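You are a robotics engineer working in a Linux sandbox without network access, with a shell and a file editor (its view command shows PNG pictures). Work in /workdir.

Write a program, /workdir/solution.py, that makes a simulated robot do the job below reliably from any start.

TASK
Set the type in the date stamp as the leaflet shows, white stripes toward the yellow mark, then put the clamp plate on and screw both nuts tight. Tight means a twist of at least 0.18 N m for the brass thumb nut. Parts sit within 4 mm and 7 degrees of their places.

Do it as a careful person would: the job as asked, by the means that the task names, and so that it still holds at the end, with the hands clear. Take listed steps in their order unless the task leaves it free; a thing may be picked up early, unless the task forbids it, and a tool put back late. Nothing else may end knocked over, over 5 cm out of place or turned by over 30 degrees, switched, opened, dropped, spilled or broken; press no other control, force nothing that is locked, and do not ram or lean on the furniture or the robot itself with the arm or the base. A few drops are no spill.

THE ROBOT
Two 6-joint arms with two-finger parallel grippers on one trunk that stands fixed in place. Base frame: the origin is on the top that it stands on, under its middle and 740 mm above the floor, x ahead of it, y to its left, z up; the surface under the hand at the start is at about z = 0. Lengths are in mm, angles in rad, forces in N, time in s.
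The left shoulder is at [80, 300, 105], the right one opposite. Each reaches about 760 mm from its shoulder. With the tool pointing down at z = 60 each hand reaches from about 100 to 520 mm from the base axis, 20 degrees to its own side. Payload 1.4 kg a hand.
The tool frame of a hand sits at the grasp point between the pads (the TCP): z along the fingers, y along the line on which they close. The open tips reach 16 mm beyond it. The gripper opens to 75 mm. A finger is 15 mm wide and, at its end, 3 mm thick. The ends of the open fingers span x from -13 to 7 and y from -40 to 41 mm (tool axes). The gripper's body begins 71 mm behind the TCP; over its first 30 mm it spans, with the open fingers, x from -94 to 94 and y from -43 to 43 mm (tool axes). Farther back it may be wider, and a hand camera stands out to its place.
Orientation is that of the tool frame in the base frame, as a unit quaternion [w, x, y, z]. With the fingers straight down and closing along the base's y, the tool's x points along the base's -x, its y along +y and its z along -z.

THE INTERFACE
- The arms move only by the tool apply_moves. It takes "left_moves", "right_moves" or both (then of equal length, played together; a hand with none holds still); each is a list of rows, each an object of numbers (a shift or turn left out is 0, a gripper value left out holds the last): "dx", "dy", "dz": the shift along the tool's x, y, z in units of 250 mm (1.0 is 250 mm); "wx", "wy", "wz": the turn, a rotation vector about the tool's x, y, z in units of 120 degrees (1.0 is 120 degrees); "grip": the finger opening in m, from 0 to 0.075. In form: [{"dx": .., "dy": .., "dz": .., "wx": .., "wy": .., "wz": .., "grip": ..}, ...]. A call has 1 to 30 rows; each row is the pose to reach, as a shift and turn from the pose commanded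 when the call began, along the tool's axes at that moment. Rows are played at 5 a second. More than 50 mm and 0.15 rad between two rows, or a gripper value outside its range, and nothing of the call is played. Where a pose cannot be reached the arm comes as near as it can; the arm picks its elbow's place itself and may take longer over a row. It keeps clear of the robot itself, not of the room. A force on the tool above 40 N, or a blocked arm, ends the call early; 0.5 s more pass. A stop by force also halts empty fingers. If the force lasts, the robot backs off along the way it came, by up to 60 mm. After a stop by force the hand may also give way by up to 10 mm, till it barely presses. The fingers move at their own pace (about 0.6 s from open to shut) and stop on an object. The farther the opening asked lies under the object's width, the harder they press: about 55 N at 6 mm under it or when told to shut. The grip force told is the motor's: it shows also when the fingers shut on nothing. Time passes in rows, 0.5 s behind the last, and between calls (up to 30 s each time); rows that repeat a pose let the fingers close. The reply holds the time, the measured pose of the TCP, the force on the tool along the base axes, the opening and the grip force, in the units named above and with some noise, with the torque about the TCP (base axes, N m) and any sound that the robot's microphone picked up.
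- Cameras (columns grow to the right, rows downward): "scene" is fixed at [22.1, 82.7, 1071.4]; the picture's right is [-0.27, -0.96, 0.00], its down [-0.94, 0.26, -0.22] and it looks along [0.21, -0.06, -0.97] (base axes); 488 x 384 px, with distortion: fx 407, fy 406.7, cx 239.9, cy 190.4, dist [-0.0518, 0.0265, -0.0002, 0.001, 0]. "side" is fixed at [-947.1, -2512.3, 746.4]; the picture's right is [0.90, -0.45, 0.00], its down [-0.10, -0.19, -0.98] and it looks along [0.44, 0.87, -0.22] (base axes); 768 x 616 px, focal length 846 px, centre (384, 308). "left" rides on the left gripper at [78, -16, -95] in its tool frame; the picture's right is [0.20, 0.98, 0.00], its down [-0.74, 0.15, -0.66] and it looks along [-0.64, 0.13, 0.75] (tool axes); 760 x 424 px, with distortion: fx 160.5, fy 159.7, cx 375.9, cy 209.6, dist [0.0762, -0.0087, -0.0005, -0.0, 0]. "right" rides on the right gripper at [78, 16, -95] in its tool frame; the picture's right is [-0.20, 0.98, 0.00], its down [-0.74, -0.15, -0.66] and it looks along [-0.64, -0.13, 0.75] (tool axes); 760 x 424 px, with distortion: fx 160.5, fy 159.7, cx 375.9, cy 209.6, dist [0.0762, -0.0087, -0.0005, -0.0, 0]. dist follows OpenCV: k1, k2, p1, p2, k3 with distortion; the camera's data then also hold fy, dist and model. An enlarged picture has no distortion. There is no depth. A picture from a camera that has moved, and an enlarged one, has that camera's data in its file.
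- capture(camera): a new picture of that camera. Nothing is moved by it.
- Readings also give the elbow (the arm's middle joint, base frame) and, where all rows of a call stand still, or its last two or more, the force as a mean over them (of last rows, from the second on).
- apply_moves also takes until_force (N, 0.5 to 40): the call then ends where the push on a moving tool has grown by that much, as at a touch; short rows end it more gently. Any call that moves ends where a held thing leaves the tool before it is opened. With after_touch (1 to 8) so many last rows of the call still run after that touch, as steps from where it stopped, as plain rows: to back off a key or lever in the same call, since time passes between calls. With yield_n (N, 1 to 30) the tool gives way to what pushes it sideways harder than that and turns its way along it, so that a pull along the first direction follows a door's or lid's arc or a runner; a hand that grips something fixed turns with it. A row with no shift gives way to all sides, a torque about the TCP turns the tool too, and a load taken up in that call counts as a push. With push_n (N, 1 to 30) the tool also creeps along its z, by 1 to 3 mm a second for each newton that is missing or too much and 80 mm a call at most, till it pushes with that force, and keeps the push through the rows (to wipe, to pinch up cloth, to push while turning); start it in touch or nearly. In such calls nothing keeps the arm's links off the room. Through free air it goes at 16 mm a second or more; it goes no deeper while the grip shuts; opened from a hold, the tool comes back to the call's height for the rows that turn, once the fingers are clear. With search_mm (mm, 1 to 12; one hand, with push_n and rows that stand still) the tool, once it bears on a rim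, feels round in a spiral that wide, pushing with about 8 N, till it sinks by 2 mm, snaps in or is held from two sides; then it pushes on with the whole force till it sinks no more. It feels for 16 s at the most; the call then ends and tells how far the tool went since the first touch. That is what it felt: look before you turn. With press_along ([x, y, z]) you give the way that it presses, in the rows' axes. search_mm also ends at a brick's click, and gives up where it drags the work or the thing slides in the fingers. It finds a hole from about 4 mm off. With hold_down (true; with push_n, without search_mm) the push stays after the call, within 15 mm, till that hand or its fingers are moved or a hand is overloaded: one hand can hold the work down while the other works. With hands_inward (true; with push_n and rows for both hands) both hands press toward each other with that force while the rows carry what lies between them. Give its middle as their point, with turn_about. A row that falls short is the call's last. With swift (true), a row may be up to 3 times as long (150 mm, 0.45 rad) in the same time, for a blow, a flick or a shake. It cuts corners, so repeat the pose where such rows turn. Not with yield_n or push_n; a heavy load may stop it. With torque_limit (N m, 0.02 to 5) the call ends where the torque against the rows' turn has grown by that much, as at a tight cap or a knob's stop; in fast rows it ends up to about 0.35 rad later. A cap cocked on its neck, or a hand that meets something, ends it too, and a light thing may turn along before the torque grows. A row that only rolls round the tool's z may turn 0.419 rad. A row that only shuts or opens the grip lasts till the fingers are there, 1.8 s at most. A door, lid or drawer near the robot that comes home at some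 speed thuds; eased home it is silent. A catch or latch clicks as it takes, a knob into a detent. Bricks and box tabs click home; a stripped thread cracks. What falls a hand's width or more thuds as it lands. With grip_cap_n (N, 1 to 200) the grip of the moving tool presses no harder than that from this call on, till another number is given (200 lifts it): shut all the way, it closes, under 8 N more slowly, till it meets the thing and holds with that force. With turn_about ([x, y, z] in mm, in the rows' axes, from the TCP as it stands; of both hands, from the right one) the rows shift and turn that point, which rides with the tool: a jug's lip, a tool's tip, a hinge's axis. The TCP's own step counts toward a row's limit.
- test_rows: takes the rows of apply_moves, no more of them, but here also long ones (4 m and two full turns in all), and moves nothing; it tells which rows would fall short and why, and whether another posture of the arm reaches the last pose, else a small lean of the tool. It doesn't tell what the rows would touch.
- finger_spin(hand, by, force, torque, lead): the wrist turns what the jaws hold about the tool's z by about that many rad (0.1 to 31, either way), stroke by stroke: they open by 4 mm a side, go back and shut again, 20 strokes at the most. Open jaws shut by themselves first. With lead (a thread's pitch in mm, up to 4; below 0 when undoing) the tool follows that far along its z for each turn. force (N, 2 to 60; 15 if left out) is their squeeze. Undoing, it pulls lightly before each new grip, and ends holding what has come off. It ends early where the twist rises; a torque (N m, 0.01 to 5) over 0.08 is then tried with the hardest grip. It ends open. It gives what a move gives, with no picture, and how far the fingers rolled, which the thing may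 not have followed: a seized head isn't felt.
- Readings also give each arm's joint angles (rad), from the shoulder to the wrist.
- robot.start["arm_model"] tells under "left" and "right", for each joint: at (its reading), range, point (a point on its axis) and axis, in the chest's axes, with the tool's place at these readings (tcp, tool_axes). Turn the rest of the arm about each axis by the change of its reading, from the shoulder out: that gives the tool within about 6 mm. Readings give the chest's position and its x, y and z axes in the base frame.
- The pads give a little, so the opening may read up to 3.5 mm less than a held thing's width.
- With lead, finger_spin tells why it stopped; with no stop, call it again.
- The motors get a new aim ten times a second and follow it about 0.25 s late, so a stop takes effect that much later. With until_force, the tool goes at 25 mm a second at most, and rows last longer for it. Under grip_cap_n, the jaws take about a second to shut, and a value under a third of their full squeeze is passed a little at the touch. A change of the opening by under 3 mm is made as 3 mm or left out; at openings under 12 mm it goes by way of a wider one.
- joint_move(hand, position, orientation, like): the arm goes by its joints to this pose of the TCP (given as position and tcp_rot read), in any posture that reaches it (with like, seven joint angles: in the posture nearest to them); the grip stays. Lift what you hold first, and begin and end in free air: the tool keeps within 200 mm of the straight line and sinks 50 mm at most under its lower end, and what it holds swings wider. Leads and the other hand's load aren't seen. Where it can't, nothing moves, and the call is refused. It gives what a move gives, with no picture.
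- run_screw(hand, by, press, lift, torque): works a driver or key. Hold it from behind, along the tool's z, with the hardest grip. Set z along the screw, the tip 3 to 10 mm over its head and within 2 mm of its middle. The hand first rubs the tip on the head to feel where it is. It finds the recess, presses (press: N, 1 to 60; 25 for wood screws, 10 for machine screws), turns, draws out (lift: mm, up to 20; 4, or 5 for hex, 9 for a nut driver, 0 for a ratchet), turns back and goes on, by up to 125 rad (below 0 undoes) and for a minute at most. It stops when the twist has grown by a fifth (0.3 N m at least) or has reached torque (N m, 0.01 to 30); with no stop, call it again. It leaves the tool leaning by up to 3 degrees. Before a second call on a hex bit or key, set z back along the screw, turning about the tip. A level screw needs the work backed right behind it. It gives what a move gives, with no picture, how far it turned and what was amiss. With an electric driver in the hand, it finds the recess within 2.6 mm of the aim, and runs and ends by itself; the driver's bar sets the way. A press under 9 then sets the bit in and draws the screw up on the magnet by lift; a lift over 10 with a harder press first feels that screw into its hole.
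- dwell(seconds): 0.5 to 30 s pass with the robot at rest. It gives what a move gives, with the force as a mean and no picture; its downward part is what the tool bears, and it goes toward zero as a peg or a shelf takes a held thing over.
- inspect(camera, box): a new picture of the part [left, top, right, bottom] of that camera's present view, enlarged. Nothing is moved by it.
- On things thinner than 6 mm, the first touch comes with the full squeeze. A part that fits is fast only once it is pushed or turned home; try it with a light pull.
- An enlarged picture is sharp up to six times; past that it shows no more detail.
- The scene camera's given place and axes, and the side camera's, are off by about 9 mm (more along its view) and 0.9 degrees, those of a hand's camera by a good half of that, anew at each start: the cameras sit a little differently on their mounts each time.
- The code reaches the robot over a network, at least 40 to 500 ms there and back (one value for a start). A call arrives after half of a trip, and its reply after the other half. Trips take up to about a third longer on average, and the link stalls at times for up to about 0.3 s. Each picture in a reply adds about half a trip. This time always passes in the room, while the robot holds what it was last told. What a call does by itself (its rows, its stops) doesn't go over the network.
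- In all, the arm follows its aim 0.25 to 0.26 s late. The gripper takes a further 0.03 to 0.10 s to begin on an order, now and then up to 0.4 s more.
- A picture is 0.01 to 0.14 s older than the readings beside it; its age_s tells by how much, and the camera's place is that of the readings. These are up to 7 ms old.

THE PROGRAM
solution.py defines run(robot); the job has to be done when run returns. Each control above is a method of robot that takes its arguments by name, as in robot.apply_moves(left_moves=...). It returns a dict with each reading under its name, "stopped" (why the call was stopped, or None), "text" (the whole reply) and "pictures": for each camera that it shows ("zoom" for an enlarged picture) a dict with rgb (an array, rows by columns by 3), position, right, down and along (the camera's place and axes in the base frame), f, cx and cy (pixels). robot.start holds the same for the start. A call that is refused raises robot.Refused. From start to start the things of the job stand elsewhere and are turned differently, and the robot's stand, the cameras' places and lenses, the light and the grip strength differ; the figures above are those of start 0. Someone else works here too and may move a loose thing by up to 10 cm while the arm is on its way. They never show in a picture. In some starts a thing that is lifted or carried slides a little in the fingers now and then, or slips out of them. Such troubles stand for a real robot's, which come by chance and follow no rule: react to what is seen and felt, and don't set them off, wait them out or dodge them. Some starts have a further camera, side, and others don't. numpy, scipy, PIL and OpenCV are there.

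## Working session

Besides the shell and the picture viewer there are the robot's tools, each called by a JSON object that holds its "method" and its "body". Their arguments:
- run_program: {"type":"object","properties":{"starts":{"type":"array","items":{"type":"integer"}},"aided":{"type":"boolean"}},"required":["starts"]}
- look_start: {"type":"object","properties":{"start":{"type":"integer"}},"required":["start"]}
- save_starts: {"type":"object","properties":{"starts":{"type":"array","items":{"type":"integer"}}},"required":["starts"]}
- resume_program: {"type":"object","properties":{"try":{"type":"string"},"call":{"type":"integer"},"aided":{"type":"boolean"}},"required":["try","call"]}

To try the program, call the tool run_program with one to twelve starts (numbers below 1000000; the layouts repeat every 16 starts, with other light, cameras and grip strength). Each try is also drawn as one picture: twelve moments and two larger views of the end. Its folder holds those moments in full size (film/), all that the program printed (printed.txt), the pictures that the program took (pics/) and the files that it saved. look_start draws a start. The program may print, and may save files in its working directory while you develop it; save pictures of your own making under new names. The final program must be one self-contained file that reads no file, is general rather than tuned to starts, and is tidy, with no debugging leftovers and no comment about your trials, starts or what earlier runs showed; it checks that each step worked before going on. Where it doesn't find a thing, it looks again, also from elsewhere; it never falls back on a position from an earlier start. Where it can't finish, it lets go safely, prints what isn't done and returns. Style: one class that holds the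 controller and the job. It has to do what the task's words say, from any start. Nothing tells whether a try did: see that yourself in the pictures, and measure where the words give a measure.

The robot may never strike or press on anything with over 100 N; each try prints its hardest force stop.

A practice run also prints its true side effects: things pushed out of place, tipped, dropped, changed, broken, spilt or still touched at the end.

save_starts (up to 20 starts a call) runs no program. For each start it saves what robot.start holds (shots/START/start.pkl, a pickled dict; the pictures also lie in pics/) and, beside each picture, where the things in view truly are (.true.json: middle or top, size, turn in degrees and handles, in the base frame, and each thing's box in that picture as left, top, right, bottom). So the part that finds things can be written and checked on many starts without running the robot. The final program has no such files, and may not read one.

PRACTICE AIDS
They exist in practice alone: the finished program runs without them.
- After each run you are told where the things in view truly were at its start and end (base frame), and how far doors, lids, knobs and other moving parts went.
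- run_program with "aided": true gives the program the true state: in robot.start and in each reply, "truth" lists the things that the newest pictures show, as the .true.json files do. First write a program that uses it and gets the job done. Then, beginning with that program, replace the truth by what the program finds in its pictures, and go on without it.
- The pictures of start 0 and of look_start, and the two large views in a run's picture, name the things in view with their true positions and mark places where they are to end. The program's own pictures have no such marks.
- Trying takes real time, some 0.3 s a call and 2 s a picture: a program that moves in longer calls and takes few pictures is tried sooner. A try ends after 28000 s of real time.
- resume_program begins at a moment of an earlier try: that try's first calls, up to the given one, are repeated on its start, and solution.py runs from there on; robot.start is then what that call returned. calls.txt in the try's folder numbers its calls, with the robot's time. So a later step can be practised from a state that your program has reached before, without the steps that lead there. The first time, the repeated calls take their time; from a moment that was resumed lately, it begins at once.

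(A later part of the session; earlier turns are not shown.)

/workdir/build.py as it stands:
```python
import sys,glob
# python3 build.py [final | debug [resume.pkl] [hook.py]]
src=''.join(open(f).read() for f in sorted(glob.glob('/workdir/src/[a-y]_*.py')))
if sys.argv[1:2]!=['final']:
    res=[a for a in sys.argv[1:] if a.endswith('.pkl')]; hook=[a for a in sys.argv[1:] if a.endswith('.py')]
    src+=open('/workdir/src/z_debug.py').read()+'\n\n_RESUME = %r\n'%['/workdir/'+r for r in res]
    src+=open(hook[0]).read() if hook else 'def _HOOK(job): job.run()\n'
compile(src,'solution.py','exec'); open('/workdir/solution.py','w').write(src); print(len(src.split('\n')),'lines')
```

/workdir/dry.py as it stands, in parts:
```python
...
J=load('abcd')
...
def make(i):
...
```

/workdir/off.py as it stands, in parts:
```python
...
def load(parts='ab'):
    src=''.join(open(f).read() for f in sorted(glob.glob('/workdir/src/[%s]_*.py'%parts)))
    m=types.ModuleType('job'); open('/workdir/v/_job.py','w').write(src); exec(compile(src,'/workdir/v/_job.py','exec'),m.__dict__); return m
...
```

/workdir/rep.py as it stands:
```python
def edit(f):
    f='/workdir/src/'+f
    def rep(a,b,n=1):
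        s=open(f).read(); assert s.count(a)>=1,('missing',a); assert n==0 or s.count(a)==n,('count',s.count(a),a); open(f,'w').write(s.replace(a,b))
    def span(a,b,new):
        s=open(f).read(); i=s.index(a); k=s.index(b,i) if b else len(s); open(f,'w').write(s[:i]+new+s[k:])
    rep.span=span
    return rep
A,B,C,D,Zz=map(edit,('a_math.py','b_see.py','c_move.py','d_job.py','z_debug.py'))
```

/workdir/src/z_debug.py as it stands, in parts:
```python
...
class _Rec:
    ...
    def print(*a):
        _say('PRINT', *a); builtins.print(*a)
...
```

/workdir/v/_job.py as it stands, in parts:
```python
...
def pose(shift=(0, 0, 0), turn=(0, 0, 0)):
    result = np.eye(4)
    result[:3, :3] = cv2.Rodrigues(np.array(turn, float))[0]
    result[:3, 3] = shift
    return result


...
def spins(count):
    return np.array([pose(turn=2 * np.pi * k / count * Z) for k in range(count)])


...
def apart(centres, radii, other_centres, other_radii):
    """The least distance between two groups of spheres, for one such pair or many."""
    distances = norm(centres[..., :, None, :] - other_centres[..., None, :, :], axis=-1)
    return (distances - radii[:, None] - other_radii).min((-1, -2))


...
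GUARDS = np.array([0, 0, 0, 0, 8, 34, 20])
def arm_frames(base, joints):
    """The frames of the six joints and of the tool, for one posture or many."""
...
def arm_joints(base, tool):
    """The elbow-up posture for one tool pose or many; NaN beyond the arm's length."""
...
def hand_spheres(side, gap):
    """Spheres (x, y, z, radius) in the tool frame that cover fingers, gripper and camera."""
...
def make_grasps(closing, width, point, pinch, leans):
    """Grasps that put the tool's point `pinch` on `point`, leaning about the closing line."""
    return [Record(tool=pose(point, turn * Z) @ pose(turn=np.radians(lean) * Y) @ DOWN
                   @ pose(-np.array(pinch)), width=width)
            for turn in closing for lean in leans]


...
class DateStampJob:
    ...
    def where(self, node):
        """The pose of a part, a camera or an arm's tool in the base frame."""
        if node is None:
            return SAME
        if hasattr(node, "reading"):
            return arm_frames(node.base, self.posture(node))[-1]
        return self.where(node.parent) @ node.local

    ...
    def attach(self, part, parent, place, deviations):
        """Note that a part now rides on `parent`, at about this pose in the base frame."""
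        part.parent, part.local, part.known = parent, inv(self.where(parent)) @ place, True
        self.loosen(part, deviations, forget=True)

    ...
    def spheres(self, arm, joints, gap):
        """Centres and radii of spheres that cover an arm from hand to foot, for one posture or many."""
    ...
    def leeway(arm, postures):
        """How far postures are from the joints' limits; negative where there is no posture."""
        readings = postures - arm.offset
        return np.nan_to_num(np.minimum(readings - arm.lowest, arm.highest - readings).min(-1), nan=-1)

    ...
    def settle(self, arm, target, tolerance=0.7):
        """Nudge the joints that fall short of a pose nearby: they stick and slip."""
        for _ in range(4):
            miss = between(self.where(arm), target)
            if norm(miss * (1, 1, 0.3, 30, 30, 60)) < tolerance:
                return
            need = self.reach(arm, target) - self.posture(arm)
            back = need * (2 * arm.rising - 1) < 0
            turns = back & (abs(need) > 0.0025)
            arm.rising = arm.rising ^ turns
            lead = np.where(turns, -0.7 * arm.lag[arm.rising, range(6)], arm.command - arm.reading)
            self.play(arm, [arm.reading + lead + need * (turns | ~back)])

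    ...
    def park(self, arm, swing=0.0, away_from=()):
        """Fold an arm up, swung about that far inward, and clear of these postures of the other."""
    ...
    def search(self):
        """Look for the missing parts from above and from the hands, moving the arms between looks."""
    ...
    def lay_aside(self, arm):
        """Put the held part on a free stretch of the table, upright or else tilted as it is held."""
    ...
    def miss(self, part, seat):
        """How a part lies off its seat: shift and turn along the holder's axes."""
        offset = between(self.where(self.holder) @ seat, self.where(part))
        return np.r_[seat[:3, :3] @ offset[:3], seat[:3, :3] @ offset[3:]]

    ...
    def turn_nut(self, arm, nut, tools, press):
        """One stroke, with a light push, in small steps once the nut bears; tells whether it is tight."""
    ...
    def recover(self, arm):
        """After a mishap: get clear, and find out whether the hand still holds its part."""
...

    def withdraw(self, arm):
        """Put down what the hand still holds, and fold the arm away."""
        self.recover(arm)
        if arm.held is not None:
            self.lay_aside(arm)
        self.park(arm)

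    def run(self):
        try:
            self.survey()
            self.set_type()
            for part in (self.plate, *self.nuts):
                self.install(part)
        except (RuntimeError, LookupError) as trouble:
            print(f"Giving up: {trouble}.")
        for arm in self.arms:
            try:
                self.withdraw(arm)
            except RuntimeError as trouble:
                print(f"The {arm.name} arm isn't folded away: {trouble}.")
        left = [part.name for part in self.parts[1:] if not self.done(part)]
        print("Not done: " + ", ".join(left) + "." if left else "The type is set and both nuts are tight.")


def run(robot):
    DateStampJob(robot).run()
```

```bash
cd /workdir; cat > t38.py <<'E'
from dry import *
import re
np.set_printoptions(linewidth=250,precision=0,suppress=True)
out=pickle.load(open('runs/031_start0/probe.pkl','rb'))
j,R=make(0); a=j.arms[0]
print(out[0][2][:600])
for name,path,text in out:
    m=re.search(r'row (\d+)[^;]*?would meet',text)
    if not m: print('none',text[:100]); continue
    k=int(m.group(1))-1
    if k<10: continue
    c,r=j.spheres(a,path[k],30); hand=np.flatnonzero(r[:-13]>10)
    d=np.linalg.norm(c[hand,None]-c[-7:],axis=-1)-r[hand,None]-r[-7:]-J.GUARDS
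    i,l=np.unravel_index(d.argmin(),d.shape)
    print(k,'own %.0f'%d.min(),'hand',hand[i],J.hand_spheres(1,30)[hand[i]],'link',l,'tcp',(J.arm_frames(a.base,path[k])[-1]-a.base)[:3,3])
E
python3 t38.py | sort -k3 -n | cut -c1-130 | head -130
```

```text
24 own -36 hand 43 [ 80. -16. -97.  20.] link 5 tcp [104.  81. -30.]
23 own -33 hand 43 [ 80. -16. -97.  20.] link 5 tcp [ 60. 118. -66.]
20 own -32 hand 43 [ 80. -16. -97.  20.] link 5 tcp [156.  31. -51.]
23 own -32 hand 37 [-44.  24. -90.  23.] link 5 tcp [134. -56. -58.]
25 own -30 hand 43 [ 80. -16. -97.  20.] link 5 tcp [ 37. 114.  19.]
25 own -30 hand 43 [ 80. -16. -97.  20.] link 5 tcp [-14. 112. -78.]
21 own -29 hand 43 [ 80. -16. -97.  20.] link 5 tcp [168.  31. -50.]
20 own -28 hand 43 [ 80. -16. -97.  20.] link 5 tcp [ 150. -101.  -44.]
20 own -28 hand 43 [ 80. -16. -97.  20.] link 5 tcp [172.  55. -31.]
20 own -28 hand 43 [ 80. -16. -97.  20.] link 5 tcp [172. -40. -23.]
20 own -27 hand 43 [ 80. -16. -97.  20.] link 5 tcp [177.  42. -39.]
22 own -27 hand 43 [ 80. -16. -97.  20.] link 5 tcp [172.   5. -49.]
19 own -26 hand 35 [-74.  24. -90.  23.] link 5 tcp [  95. -142.  -63.]
20 own -26 hand 43 [ 80. -16. -97.  20.] link 5 tcp [ 118. -126.  -57.]
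21 own -26 hand 43 [ 80. -16. -97.  20.] link 5 tcp [ 74. 157. -67.]
22 own -26 hand 43 [ 80. -16. -97.  20.] link 5 tcp [ 16. 188.  -6.]
20 own -25 hand 43 [ 80. -16. -97.  20.] link 5 tcp [106. 173.  -4.]
21 own -25 hand 43 [ 80. -16. -97.  20.] link 5 tcp [172. -46. -42.]
23 own -25 hand 43 [ 80. -16. -97.  20.] link 5 tcp [125. -51. -40.]
19 own -24 hand 43 [ 80. -16. -97.  20.] link 5 tcp [199. -30. -21.]
21 own -24 hand 43 [ 80. -16. -97.  20.] link 5 tcp [141.  60. -28.]
21 own -24 hand 43 [ 80. -16. -97.  20.] link 5 tcp [158.  70.  17.]
17 own -23 hand 43 [ 80. -16. -97.  20.] link 5 tcp [162. 102. -15.]
19 own -23 hand 43 [ 80. -16. -97.  20.] link 5 tcp [200.  46. -37.]
20 own -23 hand 43 [ 80. -16. -97.  20.] link 5 tcp [125. 149. -42.]
26 own -23 hand 43 [ 80. -16. -97.  20.] link 5 tcp [100.  -1. -62.]
20 own -22 hand 43 [ 80. -16. -97.  20.] link 5 tcp [ 28. 202.  -9.]
18 own -21 hand 28 [  0.  24. -38.  11.] link 5 tcp [ 87.  17. -28.]
20 own -21 hand 43 [ 80. -16. -97.  20.] link 5 tcp [ 10. 149. -81.]
21 own -21 hand 43 [ 80. -16. -97.  20.] link 5 tcp [157.  69.   7.]
17 own -20 hand 43 [ 80. -16. -97.  20.] link 5 tcp [ 69. 184. -61.]
17 own -20 hand 43 [ 80. -16. -97.  20.] link 5 tcp [195. -51. -38.]
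19 own -20 hand 43 [ 80. -16. -97.  20.] link 5 tcp [163. 117. -49.]
20 own -20 hand 43 [ 80. -16. -97.  20.] link 5 tcp [118. -85. -68.]
22 own -20 hand 43 [ 80. -16. -97.  20.] link 5 tcp [101. 120. -27.]
24 own -20 hand 43 [ 80. -16. -97.  20.] link 5 tcp [ 93.  72. -23.]
16 own -19 hand 28 [  0.  24. -38.  11.] link 5 tcp [ 54. -73. -38.]
18 own -19 hand 43 [ 80. -16. -97.  20.] link 5 tcp [192. -68. -51.]
18 own -19 hand 43 [ 80. -16. -97.  20.] link 5 tcp [195. -60. -41.]
16 own -18 hand 43 [ 80. -16. -97.  20.] link 5 tcp [204.  31.  -3.]
18 own -16 hand 31 [ -4.  26. -58.  14.] link 5 tcp [ 86.  36. -60.]
18 own -16 hand 34 [-74. -24. -90.  23.] link 5 tcp [ 95. 142. -79.]
24 own -16 hand 43 [ 80. -16. -97.  20.] link 5 tcp [116.  62. -18.]
17 own -15 hand 34 [-74. -24. -90.  23.] link 5 tcp [ 84. 167. -23.]
19 own -15 hand 43 [ 80. -16. -97.  20.] link 5 tcp [158.  54.   6.]
25 own -15 hand 43 [ 80. -16. -97.  20.] link 5 tcp [ 74. -93.  -8.]
15 own -14 hand 31 [ -4.  26. -58.  14.] link 5 tcp [ 85. -10. -78.]
16 own -14 hand 34 [-74. -24. -90.  23.] link 5 tcp [158.  61. -29.]
17 own -14 hand 35 [-74.  24. -90.  23.] link 5 tcp [   6. -171.  -38.]
15 own -13 hand 28 [  0.  24. -38.  11.] link 5 tcp [ 97. -46.  -8.]
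18 own -12 hand 11 [  0. -24. -38.  11.] link 5 tcp [104.  10. -22.]
15 own -11 hand 38 [-12. -24. -90.  23.] link 5 tcp [114.  64. -71.]
16 own -11 hand 31 [ -4.  26. -58.  14.] link 5 tcp [117.  31. -45.]
17 own -11 hand 11 [  0. -24. -38.  11.] link 5 tcp [ 61.  69. -57.]
29 own -11 hand 43 [ 80. -16. -97.  20.] link 4 tcp [81. 77. 44.]
14 own -10 hand 35 [-74.  24. -90.  23.] link 5 tcp [  77. -145.  -79.]
15 own -10 hand 11 [  0. -24. -38.  11.] link 5 tcp [110.  22.  -7.]
15 own -10 hand 36 [-44. -24. -90.  23.] link 5 tcp [151.  23. -41.]
13 own -9 hand 11 [  0. -24. -38.  11.] link 5 tcp [ 97. -37. -46.]
14 own -9 hand 28 [  0.  24. -38.  11.] link 5 tcp [108.  24. -16.]
15 own -9 hand 36 [-44. -24. -90.  23.] link 5 tcp [  5. 144. -21.]
16 own -9 hand 28 [  0.  24. -38.  11.] link 5 tcp [ 48. -78. -29.]
14 own -8 hand 28 [  0.  24. -38.  11.] link 5 tcp [101. -14. -17.]
14 own -8 hand 28 [  0.  24. -38.  11.] link 5 tcp [103.   5. -21.]
15 own -8 hand 34 [-74. -24. -90.  23.] link 5 tcp [182.   5.   2.]
15 own -8 hand 38 [-12. -24. -90.  23.] link 5 tcp [135.  37. -52.]
13 own -7 hand 39 [-12.  24. -90.  23.] link 5 tcp [131. -48. -31.]
14 own -7 hand 33 [-64.  26. -60.  14.] link 5 tcp [108. -79. -26.]
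13 own -6 hand 15 [-34. -26. -58.  14.] link 5 tcp [112.  52. -33.]
13 own -6 hand 16 [-64. -26. -60.  14.] link 5 tcp [-49. 125.  -3.]
14 own -6 hand 11 [  0. -24. -38.  11.] link 5 tcp [ 70.  86. -10.]
14 own -6 hand 15 [-34. -26. -58.  14.] link 5 tcp [ 95.   7. -76.]
14 own -6 hand 39 [-12.  24. -90.  23.] link 5 tcp [  50. -124.  -20.]
15 own -6 hand 14 [ -4. -26. -58.  14.] link 5 tcp [ 83.  56. -72.]
13 own -5 hand 11 [  0. -24. -38.  11.] link 5 tcp [ 84.  65. -52.]
13 own -5 hand 11 [  0. -24. -38.  11.] link 5 tcp [97. 41. -7.]
13 own -5 hand 16 [-64. -26. -60.  14.] link 5 tcp [122.  41. -31.]
13 own -5 hand 31 [ -4.  26. -58.  14.] link 5 tcp [ 65. -98. -23.]
13 own -5 hand 38 [-12. -24. -90.  23.] link 5 tcp [131.   2. -51.]
14 own -5 hand 32 [-34.  26. -58.  14.] link 5 tcp [100. -24. -69.]
14 own -5 hand 34 [-74. -24. -90.  23.] link 5 tcp [160.  79. -39.]
15 own -5 hand 37 [-44.  24. -90.  23.] link 5 tcp [ 93. -79. -78.]
12 own -4 hand 14 [ -4. -26. -58.  14.] link 5 tcp [ 86. -75. -69.]
12 own -4 hand 32 [-34.  26. -58.  14.] link 5 tcp [120. -25. -57.]
13 own -4 hand 14 [ -4. -26. -58.  14.] link 5 tcp [108.  14. -62.]
13 own -4 hand 37 [-44.  24. -90.  23.] link 5 tcp [  -5. -141.   -3.]
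14 own -4 hand 15 [-34. -26. -58.  14.] link 5 tcp [122.  32. -35.]
14 own -4 hand 16 [-64. -26. -60.  14.] link 5 tcp [119. -26. -55.]
14 own -4 hand 37 [-44.  24. -90.  23.] link 5 tcp [  53. -140.  -45.]
13 own -3 hand 31 [ -4.  26. -58.  14.] link 5 tcp [119. -31. -19.]
13 own -3 hand 38 [-12. -24. -90.  23.] link 5 tcp [  80. -107.  -55.]
14 own -3 hand 16 [-64. -26. -60.  14.] link 5 tcp [ 95.  67. -80.]
14 own -3 hand 30 [-40.  24. -38.  11.] link 5 tcp [  54. -105.  -46.]
11 own -2 hand 14 [ -4. -26. -58.  14.] link 5 tcp [106.  74. -36.]
11 own -2 hand 34 [-74. -24. -90.  23.] link 5 tcp [ 34. 150. -59.]
11 own -2 hand 34 [-74. -24. -90.  23.] link 5 tcp [ 81. 151.  -2.]
13 own -2 hand 15 [-34. -26. -58.  14.] link 5 tcp [104.  76. -58.]
13 own -2 hand 16 [-64. -26. -60.  14.] link 5 tcp [ 65. 129. -23.]
13 own -2 hand 34 [-74. -24. -90.  23.] link 5 tcp [156.  77. -19.]
13 own -2 hand 39 [-12.  24. -90.  23.] link 5 tcp [ 59. 128. -63.]
11 own -1 hand 33 [-64.  26. -60.  14.] link 5 tcp [139.  44. -29.]
11 own -1 hand 34 [-74. -24. -90.  23.] link 5 tcp [ 12. 156.  -9.]
11 own -1 hand 38 [-12. -24. -90.  23.] link 5 tcp [ 39. 157. -58.]
12 own -1 hand 14 [ -4. -26. -58.  14.] link 5 tcp [ 49. 118. -30.]
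left hand would fall short: row 24, 25, 26, 27, 28, 29, 30 (row 24: the arm would meet the robot's body; short by 6.0 mm and 0.017
11 own 2 hand 37 [-44.  24. -90.  23.] link 5 tcp [  57. -138.  -56.]
12 own 4 hand 16 [-64. -26. -60.  14.] link 5 tcp [128. 100. -21.]
11 own 6 hand 11 [  0. -24. -38.  11.] link 5 tcp [106. -13.  14.]
11 own 6 hand 28 [  0.  24. -38.  11.] link 5 tcp [ 71. 101. -39.]
```

```bash
cd /workdir; ls runs/033_start88/ | head -20; ls runs/033_start88/film; python3 -c "
from PIL import Image
im=Image.open('runs/033_start88/film/'+sorted(__import__('os').listdir('runs/033_start88/film'))[9]); print(im.size)"
```

```text
calls.txt
ck_110.pkl
ck_134.pkl
ck_174.pkl
ck_217.pkl
ck_243.pkl
ck_283.pkl
ck_342.pkl
ck_385.pkl
ck_426.pkl
ck_538.pkl
ck_67.pkl
film
film.png
log.pkl
pics
printed.txt
solution.py
trace.txt
00_0s.png
01_40s.png
02_79s.png
03_131s.png
04_185s.png
05_258s.png
06_358s.png
07_502s.png
08_667s.png
09_821s.png
10_962s.png
11_1078s.png
(640, 400)
```

View /workdir/runs/033_start88/film/09_821s.png

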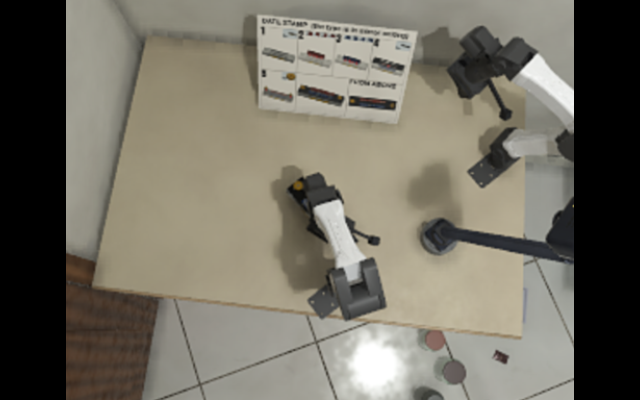

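```bash
cd /workdir; cat > t39.py <<'E'
from dry import *
np.set_printoptions(linewidth=250,precision=0,suppress=True)
for i in (8,9):
    j,R=make(i)
    for a in j.arms: j.park(a)
    for p in j.blocks+[j.plate]: j.attach(p,j.holder,j.where(j.holder)@p.places[0],[1]*6)
    place=j.where(j.holder)@j.nuts[0].places[1]; a=j.arms[0]
    for lean in (0,-6,-12,-18):
        g=J.make_grasps([0],26,(0,0,7),(0,0,12),[lean])[0]
        tools=np.linalg.inv(J.spins(52))@J.pose(J.Z)@g.tool
        q=J.arm_joints(a.base,place@tools); lw=j.leeway(a,q); q=np.nan_to_num(q)
        c,r=j.spheres(a,q,38); hand=np.flatnonzero(r[:-16]>10)
        own=J.apart(c[...,hand,:],r[hand],c[...,-7:,:],r[-7:]+J.GUARDS)
        cam=J.apart(c[...,-16:-13,:],r[-16:-13],c[...,-7:,:],r[-7:])
        room=j.room(c[...,:-2,:],r[:-2],[j.holder,j.plate,*j.nuts])
        print(i,lean); print('own',own[12:50]); print('cam',cam[12:50]); print('rom',room[12:50].clip(-99,99)); print('lw ',100*lw[12:50])
E
python3 t39.py; python3 - <<'E'
import sys; sys.path.insert(0,'/workdir')
from off import *
J=load('a'); print(len(J.hand_spheres(1,30)))
E
```

```text
8 0
own [-47. -42. -36. -29. -21. -17. -13. -11. -11. -10.  -8.  -6.  -4.  -1.   2.   6.   9.  12.  12.   9.   7.   5.   4.   4.   5.   6.   6.   3.  -1.  -3.  -6.  -8. -10. -10. -11. -13. -17. -20.]
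cam [ 62.  64.  67.  70.  73.  76.  79.  82.  86.  89.  82.  74.  66.  58.  48.  38.  27.  17.   8.  -1.  -9. -14. -17. -15. -11.  -4.   5.  14.  24.  34.  45.  55.  64.  72.  80.  80.  77.  73.]
rom [11. 11.  9.  8.  6.  5.  5.  5.  5.  6.  7.  9. 11. 13. 15. 13. 11.  9.  7.  6.  5.  5.  5.  5.  6.  8.  9. 11. 11. 11. 12. 13. 14. 15. 15. 16. 18. 21.]
lw  [-13.   2.  17.  25.  27.  28.  30.  32.  33.  34.  35.  36.  37.  38.  39.  39.  40.  40.  40.  41.  41.  41.  41.  40.  40.  40.  39.  39.  38.  37.  36.  35.  34.  33.  32.  30.  29.  27.]
8 -6
own [-40. -37. -32. -26. -20. -16. -13. -11. -11. -12. -11. -10.  -9.  -6.  -4.  -1.   2.   6.   2.  -2.  -5.  -7.  -8.  -8.  -6.  -4.  -0.  -3.  -6.  -8. -10. -11. -12. -11. -11. -13. -16. -19.]
cam [ 69.  71.  72.  74.  76.  78.  80.  82.  84.  86.  82.  73.  64.  55.  46.  36.  26.  17.   6.  -4. -13. -19. -22. -20. -13.  -4.   6.  17.  27.  36.  46.  55.  65.  74.  82.  80.  78.  76.]
rom [11. 11. 10.  8.  7.  6.  6.  6.  7.  8.  9. 10. 12. 15. 17. 15. 12. 10.  9.  8.  7.  6.  6.  6.  7.  8. 10. 11. 11. 11. 11. 12. 13. 14. 15. 15. 15. 18.]
lw  [-28. -14.  -0.  13.  24.  26.  28.  30.  32.  34.  35.  37.  38.  39.  40.  41.  42.  43.  43.  44.  44.  44.  44.  43.  43.  42.  42.  41.  40.  38.  37.  35.  34.  32.  30.  28.  27.  25.]
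8 -12
own [-32. -30. -27. -23. -18. -15. -13. -10. -12. -13. -14. -14. -13. -12. -10.  -7.  -4.  -3.  -9. -14. -17. -20. -20. -19. -17. -13.  -8.  -9. -11. -13. -14. -14. -13. -12. -10. -12. -14. -17.]
cam [ 77.  77.  78.  79.  80.  80.  81.  82.  83.  84.  82.  73.  63.  53.  43.  32.  22.  11.   1.  -9. -17. -23. -25. -22. -15.  -6.   3.  14.  25.  35.  46.  56.  66.  75.  82.  81.  80.  80.]
rom [11. 11. 10.  9.  8.  7.  7.  7.  8.  9. 11. 12. 14. 17. 19. 17. 14. 12. 11.  9.  8.  7.  7.  7.  8.  9. 10. 11. 11. 11. 11. 11. 12. 13. 14. 14. 14. 15.]
lw  [-41. -28. -16.  -3.   9.  22.  25.  28.  30.  32.  34.  36.  38.  40.  41.  43.  44.  45.  46.  46.  47.  47.  46.  46.  45.  44.  43.  42.  40.  38.  36.  34.  32.  30.  28.  26.  23.  11.]
8 -18
own [-24. -23. -21. -18. -15. -12. -11. -10. -12. -14. -16. -17. -17. -16. -15. -13. -11. -12. -18. -24. -29. -32. -32. -31. -27. -22. -16. -15. -16. -17. -17. -16. -14. -12. -10. -11. -12. -14.]
cam [ 84.  84.  84.  83.  83.  83.  82.  82.  82.  82.  81.  73.  63.  52.  41.  30.  19.   7.  -4. -15. -24. -32. -34. -29. -21. -10.   1.  12.  23.  35.  46.  57.  67.  77.  82.  82.  83.  83.]
rom [11. 11. 10.  9.  8.  8.  8.  9. 10. 11. 12. 14. 16. 19. 21. 19. 16. 14. 12. 11. 10.  9.  8.  8.  8.  9. 10. 11. 11. 10. 10. 11. 11. 12. 13. 13. 13. 13.]
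lw  [-51. -40. -29. -18.  -6.   6.  18.  24.  27.  29.  32.  34.  37.  39.  42.  43.  45.  47.  48.  48.  49.  49.  48.  48.  47.  45.  44.  42.  40.  37.  35.  32.  30.  27.  24.  20.   8.  -4.]
9 0
own [-48. -41. -34. -26. -23. -19. -15. -15. -14. -13. -11.  -9.  -6.  -3.   1.   4.   7.  10.   7.   4.   3.   1.   1.   2.   3.   3.  -1.  -4.  -7. -10. -12. -14. -15. -15. -16. -20. -24. -29.]
cam [ 61.  64.  67.  70.  73.  76.  79.  82.  85.  81.  73.  65.  57.  47.  37.  27.  17.   7.  -2. -10. -16. -20. -19. -15.  -9.  -0.   9.  19.  29.  39.  49.  59.  67.  75.  78.  75.  72.  69.]
rom [11. 11.  9.  8.  6.  5.  5.  5.  5.  6.  7.  9. 11. 13. 15. 13. 11.  9.  7.  6.  5.  5.  5.  5.  6.  8.  9. 11. 11. 11. 12. 13. 14. 15. 15. 16. 18. 21.]
lw  [ 0. 15. 23. 25. 27. 28. 30. 31. 33. 34. 35. 36. 37. 38. 38. 39. 39. 39. 40. 40. 40. 40. 40. 39. 39. 39. 38. 37. 37. 36. 35. 34. 32. 31. 29. 28. 26. 24.]
9 -6
own [-42. -37. -31. -25. -21. -18. -15. -16. -16. -16. -15. -13. -11.  -9.  -6.  -3.   1.   0.  -4.  -7.  -9. -10. -10.  -9.  -7.  -4.  -7. -10. -12. -14. -15. -16. -16. -15. -16. -20. -22. -27.]
cam [ 68.  70.  71.  73.  75.  77.  79.  81.  83.  81.  73.  64.  55.  46.  36.  27.  17.   6.  -4. -14. -21. -25. -24. -18. -10.   0.  11.  22.  32.  42.  51.  60.  69.  77.  78.  76.  74.  73.]
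rom [11. 11. 10.  8.  7.  6.  6.  6.  7.  8.  9. 10. 12. 15. 17. 15. 12. 10.  9.  8.  7.  6.  6.  6.  7.  8. 10. 11. 11. 11. 11. 12. 13. 14. 15. 15. 15. 18.]
lw  [-17.  -3.  10.  23.  24.  26.  28.  30.  32.  34.  35.  37.  38.  39.  40.  41.  42.  42.  43.  43.  43.  43.  42.  42.  41.  41.  40.  39.  37.  36.  35.  33.  31.  30.  28.  26.  24.  19.]
9 -12
own [-35. -32. -28. -22. -19. -18. -15. -16. -17. -18. -18. -18. -16. -15. -12.  -9.  -6.  -9. -14. -18. -21. -22. -22. -20. -16. -11. -13. -15. -17. -18. -18. -18. -17. -15. -16. -18. -20. -24.]
cam [ 75.  75.  76.  77.  78.  78.  79.  80.  81.  82.  73.  63.  54.  44.  33.  23.  13.   3.  -7. -16. -25. -29. -26. -19.  -9.   0.  10.  21.  31.  41.  51.  61.  70.  79.  79.  78.  77.  76.]
rom [11. 11. 10.  9.  8.  7.  7.  7.  8.  9. 11. 12. 14. 17. 19. 17. 14. 12. 11.  9.  8.  7.  7.  7.  8.  9. 10. 11. 11. 11. 11. 11. 12. 13. 14. 14. 14. 15.]
lw  [-31. -19.  -6.   7.  19.  24.  26.  28.  30.  32.  34.  36.  38.  40.  41.  42.  43.  44.  45.  45.  45.  45.  45.  44.  43.  42.  41.  39.  37.  36.  34.  31.  29.  27.  25.  23.  15.   2.]
9 -18
own [-27. -26. -23. -19. -16. -16. -15. -15. -18. -20. -21. -21. -21. -20. -18. -16. -13. -18. -25. -29. -32. -34. -33. -30. -25. -19. -19. -20. -21. -21. -21. -19. -17. -14. -15. -16. -17. -21.]
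cam [ 81.  81.  81.  80.  80.  80.  80.  79.  79.  79.  73.  63.  53.  42.  31.  20.  10.  -1. -12. -21. -28. -32. -29. -22. -13.  -2.   9.  20.  30.  41.  52.  62.  72.  79.  80.  80.  80.  80.]
rom [11. 11. 10.  9.  8.  8.  8.  9. 10. 11. 12. 14. 16. 19. 21. 19. 16. 14. 12. 11. 10.  9.  8.  8.  8.  9. 10. 11. 11. 10. 10. 11. 11. 12. 13. 13. 13. 13.]
lw  [-43. -32. -21.  -9.   3.  15.  22.  25.  27.  30.  32.  35.  37.  39.  41.  43.  45.  46.  46.  47.  47.  47.  46.  45.  44.  42.  41.  39.  36.  34.  31.  29.  26.  24.  21.  10.  -2. -13.]
44
```

```bash
cd /workdir; sed -i 's/(0,-6,-12,-18)/(6,12,18,24)/; s/print(.lw .,100\*lw\[12:50\])/pass/' t39.py; python3 t39.py
```

```text
8 6
own [-53. -46. -39. -30. -22. -18. -13. -10.  -9.  -7.  -5.  -2.   1.   4.   7.  11.  14.  17.  21.  20.  18.  17.  16.  15.  16.  14.  11.   8.   5.   2.  -2.  -5.  -7.  -9. -10. -12. -17. -22.]
cam [ 54.  58.  62.  66.  70.  74.  79.  83.  87.  89.  81.  73.  64.  55.  46.  37.  28.  20.  11.   4.  -3.  -7. -10.  -9.  -6.  -1.   6.  14.  22.  31.  40.  49.  58.  67.  76.  79.  75.  71.]
rom [11. 11.  9.  7.  6.  5.  4.  4.  4.  5.  6.  7.  9. 11. 12. 11.  9.  7.  6.  5.  4.  4.  4.  5.  6.  7.  9. 11. 11. 12. 13. 14. 15. 15. 16. 18. 21. 24.]
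8 12
own [-56. -48. -39. -30. -23. -17. -11. -10.  -8.  -5.  -2.   2.   5.   8.  12.  15.  19.  22.  26.  29.  30.  29.  28.  27.  23.  19.  16.  12.   9.   6.   3.  -1.  -4.  -7.  -9. -11. -16. -22.]
cam [47. 52. 56. 62. 67. 73. 78. 84. 89. 84. 77. 70. 62. 54. 46. 38. 31. 23. 16. 10.  4.  1. -2. -2. -0.  4.  9. 15. 22. 29. 37. 45. 53. 61. 68. 76. 73. 68.]
rom [10.  9.  9.  7.  5.  4.  3.  3.  3.  4.  5.  6.  8.  9.  9.  9.  8.  6.  5.  4.  3.  3.  3.  4.  5.  7.  9.  9. 10. 12. 13. 14. 15. 16. 18. 21. 23. 25.]
8 18
own [-59. -47. -38. -28. -22. -16. -11.  -9.  -6.  -2.   2.   6.   9.  13.  16.  20.  24.  27.  31.  35.  38.  38.  35.  32.  28.  24.  21.  17.  13.  10.   6.   3.  -1.  -5.  -8. -11. -15. -21.]
cam [39. 45. 52. 58. 65. 71. 78. 85. 85. 80. 73. 67. 60. 54. 47. 40. 34. 28. 22. 17. 12.  9.  7.  6.  7.  9. 13. 17. 22. 28. 35. 41. 48. 55. 61. 68. 73. 66.]
rom [ 9.  6.  5.  5.  5.  4.  3.  2.  2.  3.  4.  5.  5.  5.  5.  5.  5.  5.  4.  3.  2.  2.  3.  4.  5.  5.  5.  6.  9. 12. 14. 14. 15. 18. 20. 21. 23. 25.]
8 24
own [-61. -48. -38. -29. -21. -14. -11.  -7.  -3.   1.   6.   9.  13.  17.  21.  25.  29.  32.  36.  40.  43.  43.  40.  37.  33.  29.  25.  21.  17.  13.  10.   6.   2.  -3.  -7. -10. -13. -20.]
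cam [31. 38. 47. 55. 63. 71. 79. 85. 80. 76. 70. 65. 60. 54. 49. 44. 38. 33. 27. 23. 19. 16. 14. 14. 14. 16. 18. 21. 24. 29. 33. 38. 44. 49. 55. 60. 65. 64.]
rom [ 9.  6.  3.  1.  1.  1.  1.  1.  1.  1.  1.  1.  1.  1.  1.  1.  1.  1.  1.  1.  1.  1.  1.  1.  1.  1.  3.  6.  9. 12. 13. 14. 17. 18. 19. 21. 23. 25.]
9 6
own [-52. -44. -36. -27. -23. -18. -15. -14. -12. -10.  -7.  -4.  -1.   2.   5.   9.  12.  16.  18.  16.  14.  13.  13.  13.  11.   8.   4.   1.  -2.  -5.  -8. -11. -13. -14. -15. -20. -25. -30.]
cam [ 55.  59.  62.  67.  71.  75.  79.  83.  87.  80.  72.  63.  55.  46.  37.  28.  19.  10.   3.  -4. -10. -13. -13. -10.  -6.   1.   9.  17.  26.  35.  44.  53.  62.  71.  78.  74.  69.  65.]
rom [11. 11.  9.  7.  6.  5.  4.  4.  4.  5.  6.  7.  9. 11. 12. 11.  9.  7.  6.  5.  4.  4.  4.  5.  6.  7.  9. 11. 11. 12. 13. 14. 15. 15. 16. 18. 21. 24.]
9 12
own [-54. -45. -35. -28. -23. -17. -14. -12. -10.  -7.  -3.   0.   3.   7.  10.  14.  17.  21.  24.  27.  26.  25.  23.  20.  16.  12.   9.   5.   2.  -1.  -4.  -8. -11. -13. -15. -19. -25. -30.]
cam [48. 53. 58. 64. 69. 74. 80. 85. 82. 75. 68. 61. 53. 45. 37. 29. 22. 15.  8.  2. -2. -5. -5. -4. -1.  4. 10. 17. 24. 32. 40. 47. 55. 63. 71. 72. 67. 62.]
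rom [10.  9.  9.  7.  5.  4.  3.  3.  3.  4.  5.  6.  8.  9.  9.  9.  8.  6.  5.  4.  3.  3.  3.  4.  5.  7.  9.  9. 10. 12. 13. 14. 15. 16. 18. 21. 23. 25.]
9 18
own [-52. -43. -33. -27. -21. -16. -14. -11.  -7.  -3.   1.   4.   7.  11.  15.  19.  22.  26.  29.  33.  35.  32.  28.  25.  21.  17.  13.  10.   6.   3.  -0.  -5.  -8. -12. -14. -17. -24. -29.]
cam [42. 48. 55. 61. 68. 74. 81. 83. 77. 71. 65. 59. 52. 46. 39. 32. 26. 20. 15. 10.  6.  4.  3.  3.  5.  8. 13. 18. 24. 30. 36. 43. 49. 56. 62. 69. 65. 59.]
rom [ 9.  6.  5.  5.  5.  4.  3.  2.  2.  3.  4.  5.  5.  5.  5.  5.  5.  5.  4.  3.  2.  2.  3.  4.  5.  5.  5.  6.  9. 12. 14. 14. 15. 18. 20. 21. 23. 25.]
9 24
own [-53. -43. -34. -26. -19. -16. -12.  -9.  -4.   1.   4.   8.  12.  16.  19.  23.  27.  31.  35.  38.  40.  37.  33.  30.  26.  22.  18.  14.  10.   6.   3.  -1.  -6. -10. -14. -17. -22. -28.]
cam [35. 43. 52. 59. 67. 75. 82. 78. 73. 68. 63. 58. 52. 47. 42. 36. 31. 26. 21. 17. 14. 12. 11. 11. 12. 14. 17. 20. 24. 29. 34. 39. 44. 50. 55. 60. 64. 57.]
rom [ 9.  6.  3.  1.  1.  1.  1.  1.  1.  1.  1.  1.  1.  1.  1.  1.  1.  1.  1.  1.  1.  1.  1.  1.  1.  1.  3.  6.  9. 12. 13. 14. 17. 18. 19. 21. 23. 25.]
```

```bash
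cd /workdir; cat > e4.py <<'E'
from rep import *
C('''        hand = np.flatnonzero(radii[:-13] > 10)
        room = apart(centres[..., hand, :], radii[hand], centres[..., -7:, :], radii[-7:] + GUARDS)
''','''        hand = np.flatnonzero(radii[:-16] > 10)
        room = np.minimum(
            apart(centres[..., hand, :], radii[hand], centres[..., -7:, :], radii[-7:] + GUARDS),
            apart(centres[..., -16:-13, :], radii[-16:-13], centres[..., -7:, :], radii[-7:] + 20))
''')
C('''            costs += 0.4 * np.maximum(7 - np.isfinite(costs).sum(1, keepdims=True), 0)
''','''            strokes = np.all([np.roll(costs, k, 1) < np.inf for k in range(4)], 0).sum(1, keepdims=True)
            costs += np.where(strokes > 0, 0.4 * np.maximum(4 - strokes, 0), np.inf)
''')
A("leans = (0, -12, 12, 24, 34, 42, 48, -24, -42, 132,","leans = (0, -12, 12, 18, 24, 34, 42, 48, -24, -42, 132,")
D("loaded=False, alone=True) > 3","loaded=False, alone=True) > 1")
D("len(best.tools) < 6","len(best.tools) < 5")
D('''        self.turn_nut(arm, nut, tools[:27], 1.5)
''','''        try:
            self.turn_nut(arm, nut, tools[:27], 1.5)
        except RuntimeError as trouble:
            print(f"The first turn ended early: {trouble}.")
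''')
E
python3 e4.py; python3 build.py; (python3 dry.py 8 7 0 > d1.txt &  python3 dry.py 9 12 4 13 > d2.txt; wait); cat d1.txt d2.txt | uniq -c | sed 's/red.*clampp//'
```

```text
2069 lines
      1 The type is set and both nuts are tight.
      1 8 sim 408 cpu 20 19 :l0 nut1:l0 l27/0 l36/0 nut2:l18 l9/17 l9/18
      1 The type is set and both nuts are tight.
      1 7 sim 464 cpu 35 21 :r0 PUSH:l60 [-38. -92.   0.] PUSH:r55 [-14. -69.   0.] nut1:r42 nut1:r0 r27/0 l35/0 nut2:r24 r18/23 r18/24
      1 The type is set and both nuts are tight.
      1 0 sim 393 cpu 4 17 :r0 nut1:r0 r27/0 r36/0 nut2:r0 r27/0 r35/0
      1 The type is set and both nuts are tight.
      1 9 sim 373 cpu 17 18 :l0 nut1:l0 l27/0 l35/0 nut2:l18 l6/18 l7/18
      1 The type is set and both nuts are tight.
      1 12 sim 365 cpu 9 15 :l0 nut1:l12 l14/11 l14/0 nut2:r0 r27/0 r36/0
      1 The type is set and both nuts are tight.
      1 4 sim 356 cpu 8 16 :l0 nut1:l0 l27/0 l36/0 nut2:l0 l27/0 l35/0
      1 The type is set and both nuts are tight.
      1 13 sim 373 cpu 7 16 :l0 nut1:l0 l27/0 l35/0 nut2:l11 l27/12 l36/0
```

```bash
cd /workdir; cat > t40.py <<'E'
import pickle,glob,numpy as np
for f in sorted(glob.glob('runs/0[2-9]*/log.pkl')):
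    try: log=pickle.load(open(f,'rb'))[0]
    except Exception as e: continue
    if not isinstance(log,list): continue
    for k,(n,kw,r) in enumerate(log):
        if 'left the tool' in r.get('text','') or 'thud' in r.get('text',''):
            h='left' if 'left_moves' in kw else 'right'
            prev=[e for e in log[:k] if h+'_position' in e[2]][-1][2]
            # time since grip
            g=[i for i,e in enumerate(log[:k]) if e[0]=='apply_moves' and e[1].get(h+'_moves',[{}])[0].get('grip')==0]
            print(f[5:16],k,h,'from',np.round(prev[h+'_position']),'at',np.round(r[h+'_position']),'rows',len(kw.get(h+'_moves',[])),'since grip %.1f s'%(r['t']-log[g[-1]][2]['t']), r['stopped'][:18] if r['stopped'] else None, 'thud' in r['text'])
E
python3 t40.py; for r in runs/03[23]_*; do echo $r $(grep -c Trouble $r/printed.txt); done | tr '\n' ' '; cat runs/033*/printed.txt | grep Trouble | sed 's/red \|blue \|day \|year \|month \|word //g' | sort | uniq -c | sort -rn
```

```text
027_start51 165 right from [580. -66.  24.] at [561. -82.  49.] rows 3 since grip 3.0 s stopped in row 3 ( False
027_start51 166 right from [561. -82.  49.] at [559. -83.  52.] rows 4 since grip 4.2 s stopped in row 1 ( False
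027_start51 391 left from [ 334. -128.   27.] at [ 320. -127.   59.] rows 3 since grip 2.8 s stopped in row 3 ( False
032_start72 485 left from [524. 280.  56.] at [419. 273.  93.] rows 19 since grip 5.1 s stopped in row 6 ( False
033_start95 292 left from [332.  26.  55.] at [333.  26.  61.] rows 3 since grip 3.0 s stopped in row 1 ( False
runs/032_start64 8 runs/032_start66 1 runs/032_start68 17 runs/032_start69 1 runs/032_start70 16 runs/032_start72 9 runs/032_start73 16 runs/032_start76 9 runs/033_start84 0 runs/033_start87 1 runs/033_start88 2 runs/033_start90 0 runs/033_start91 0 runs/033_start92 9 runs/033_start94 4 runs/033_start95 4       5 Trouble: the stud isn't where it should be.
      4 Trouble: nut 1 didn't take the thread.
      3 Trouble: the block doesn't go into its slot.
      1 Trouble: the left arm stopped short.
      1 Trouble: the clamp plate isn't where it was.
      1 Trouble: the clamp plate isn't in the fingers as it should be.
      1 Trouble: the block wasn't gripped as planned.
      1 Trouble: the block isn't where it was.
      1 Trouble: the block has been moved.
      1 Trouble: nut 2 didn't take the thread.
      1 Trouble: a pose is out of the left arm's reach.
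```

```bash
cd /workdir; cat > e5.py <<'E'
from rep import *
C("            if norm(miss * (1, 1, 0.3, 30, 30, 60)) < tolerance:","            if norm(miss * (1, 1, 0, 30, 30, 60)) < tolerance and abs(miss[2]) < 2:")
D.span("    def withdraw(self, arm):","    def run(self):",'''    def withdraw(self, arm):
        """Put down what the hand still holds, and fold the arm away."""
        for _ in range(4):
            try:
                self.recover(arm)
                if arm.held is not None:
                    self.lay_aside(arm)
                return self.park(arm)
            except RuntimeError as trouble:
                print(f"Trouble: {trouble}.")
        print(f"The {arm.name} arm isn't folded away.")

''')
D('''            try:
                self.withdraw(arm)
            except RuntimeError as trouble:
                print(f"The {arm.name} arm isn't folded away: {trouble}.")
''','''            self.withdraw(arm)
''')
E
python3 e5.py; python3 build.py; cp -r src snap/src_038
```

```text
2071 lines
```

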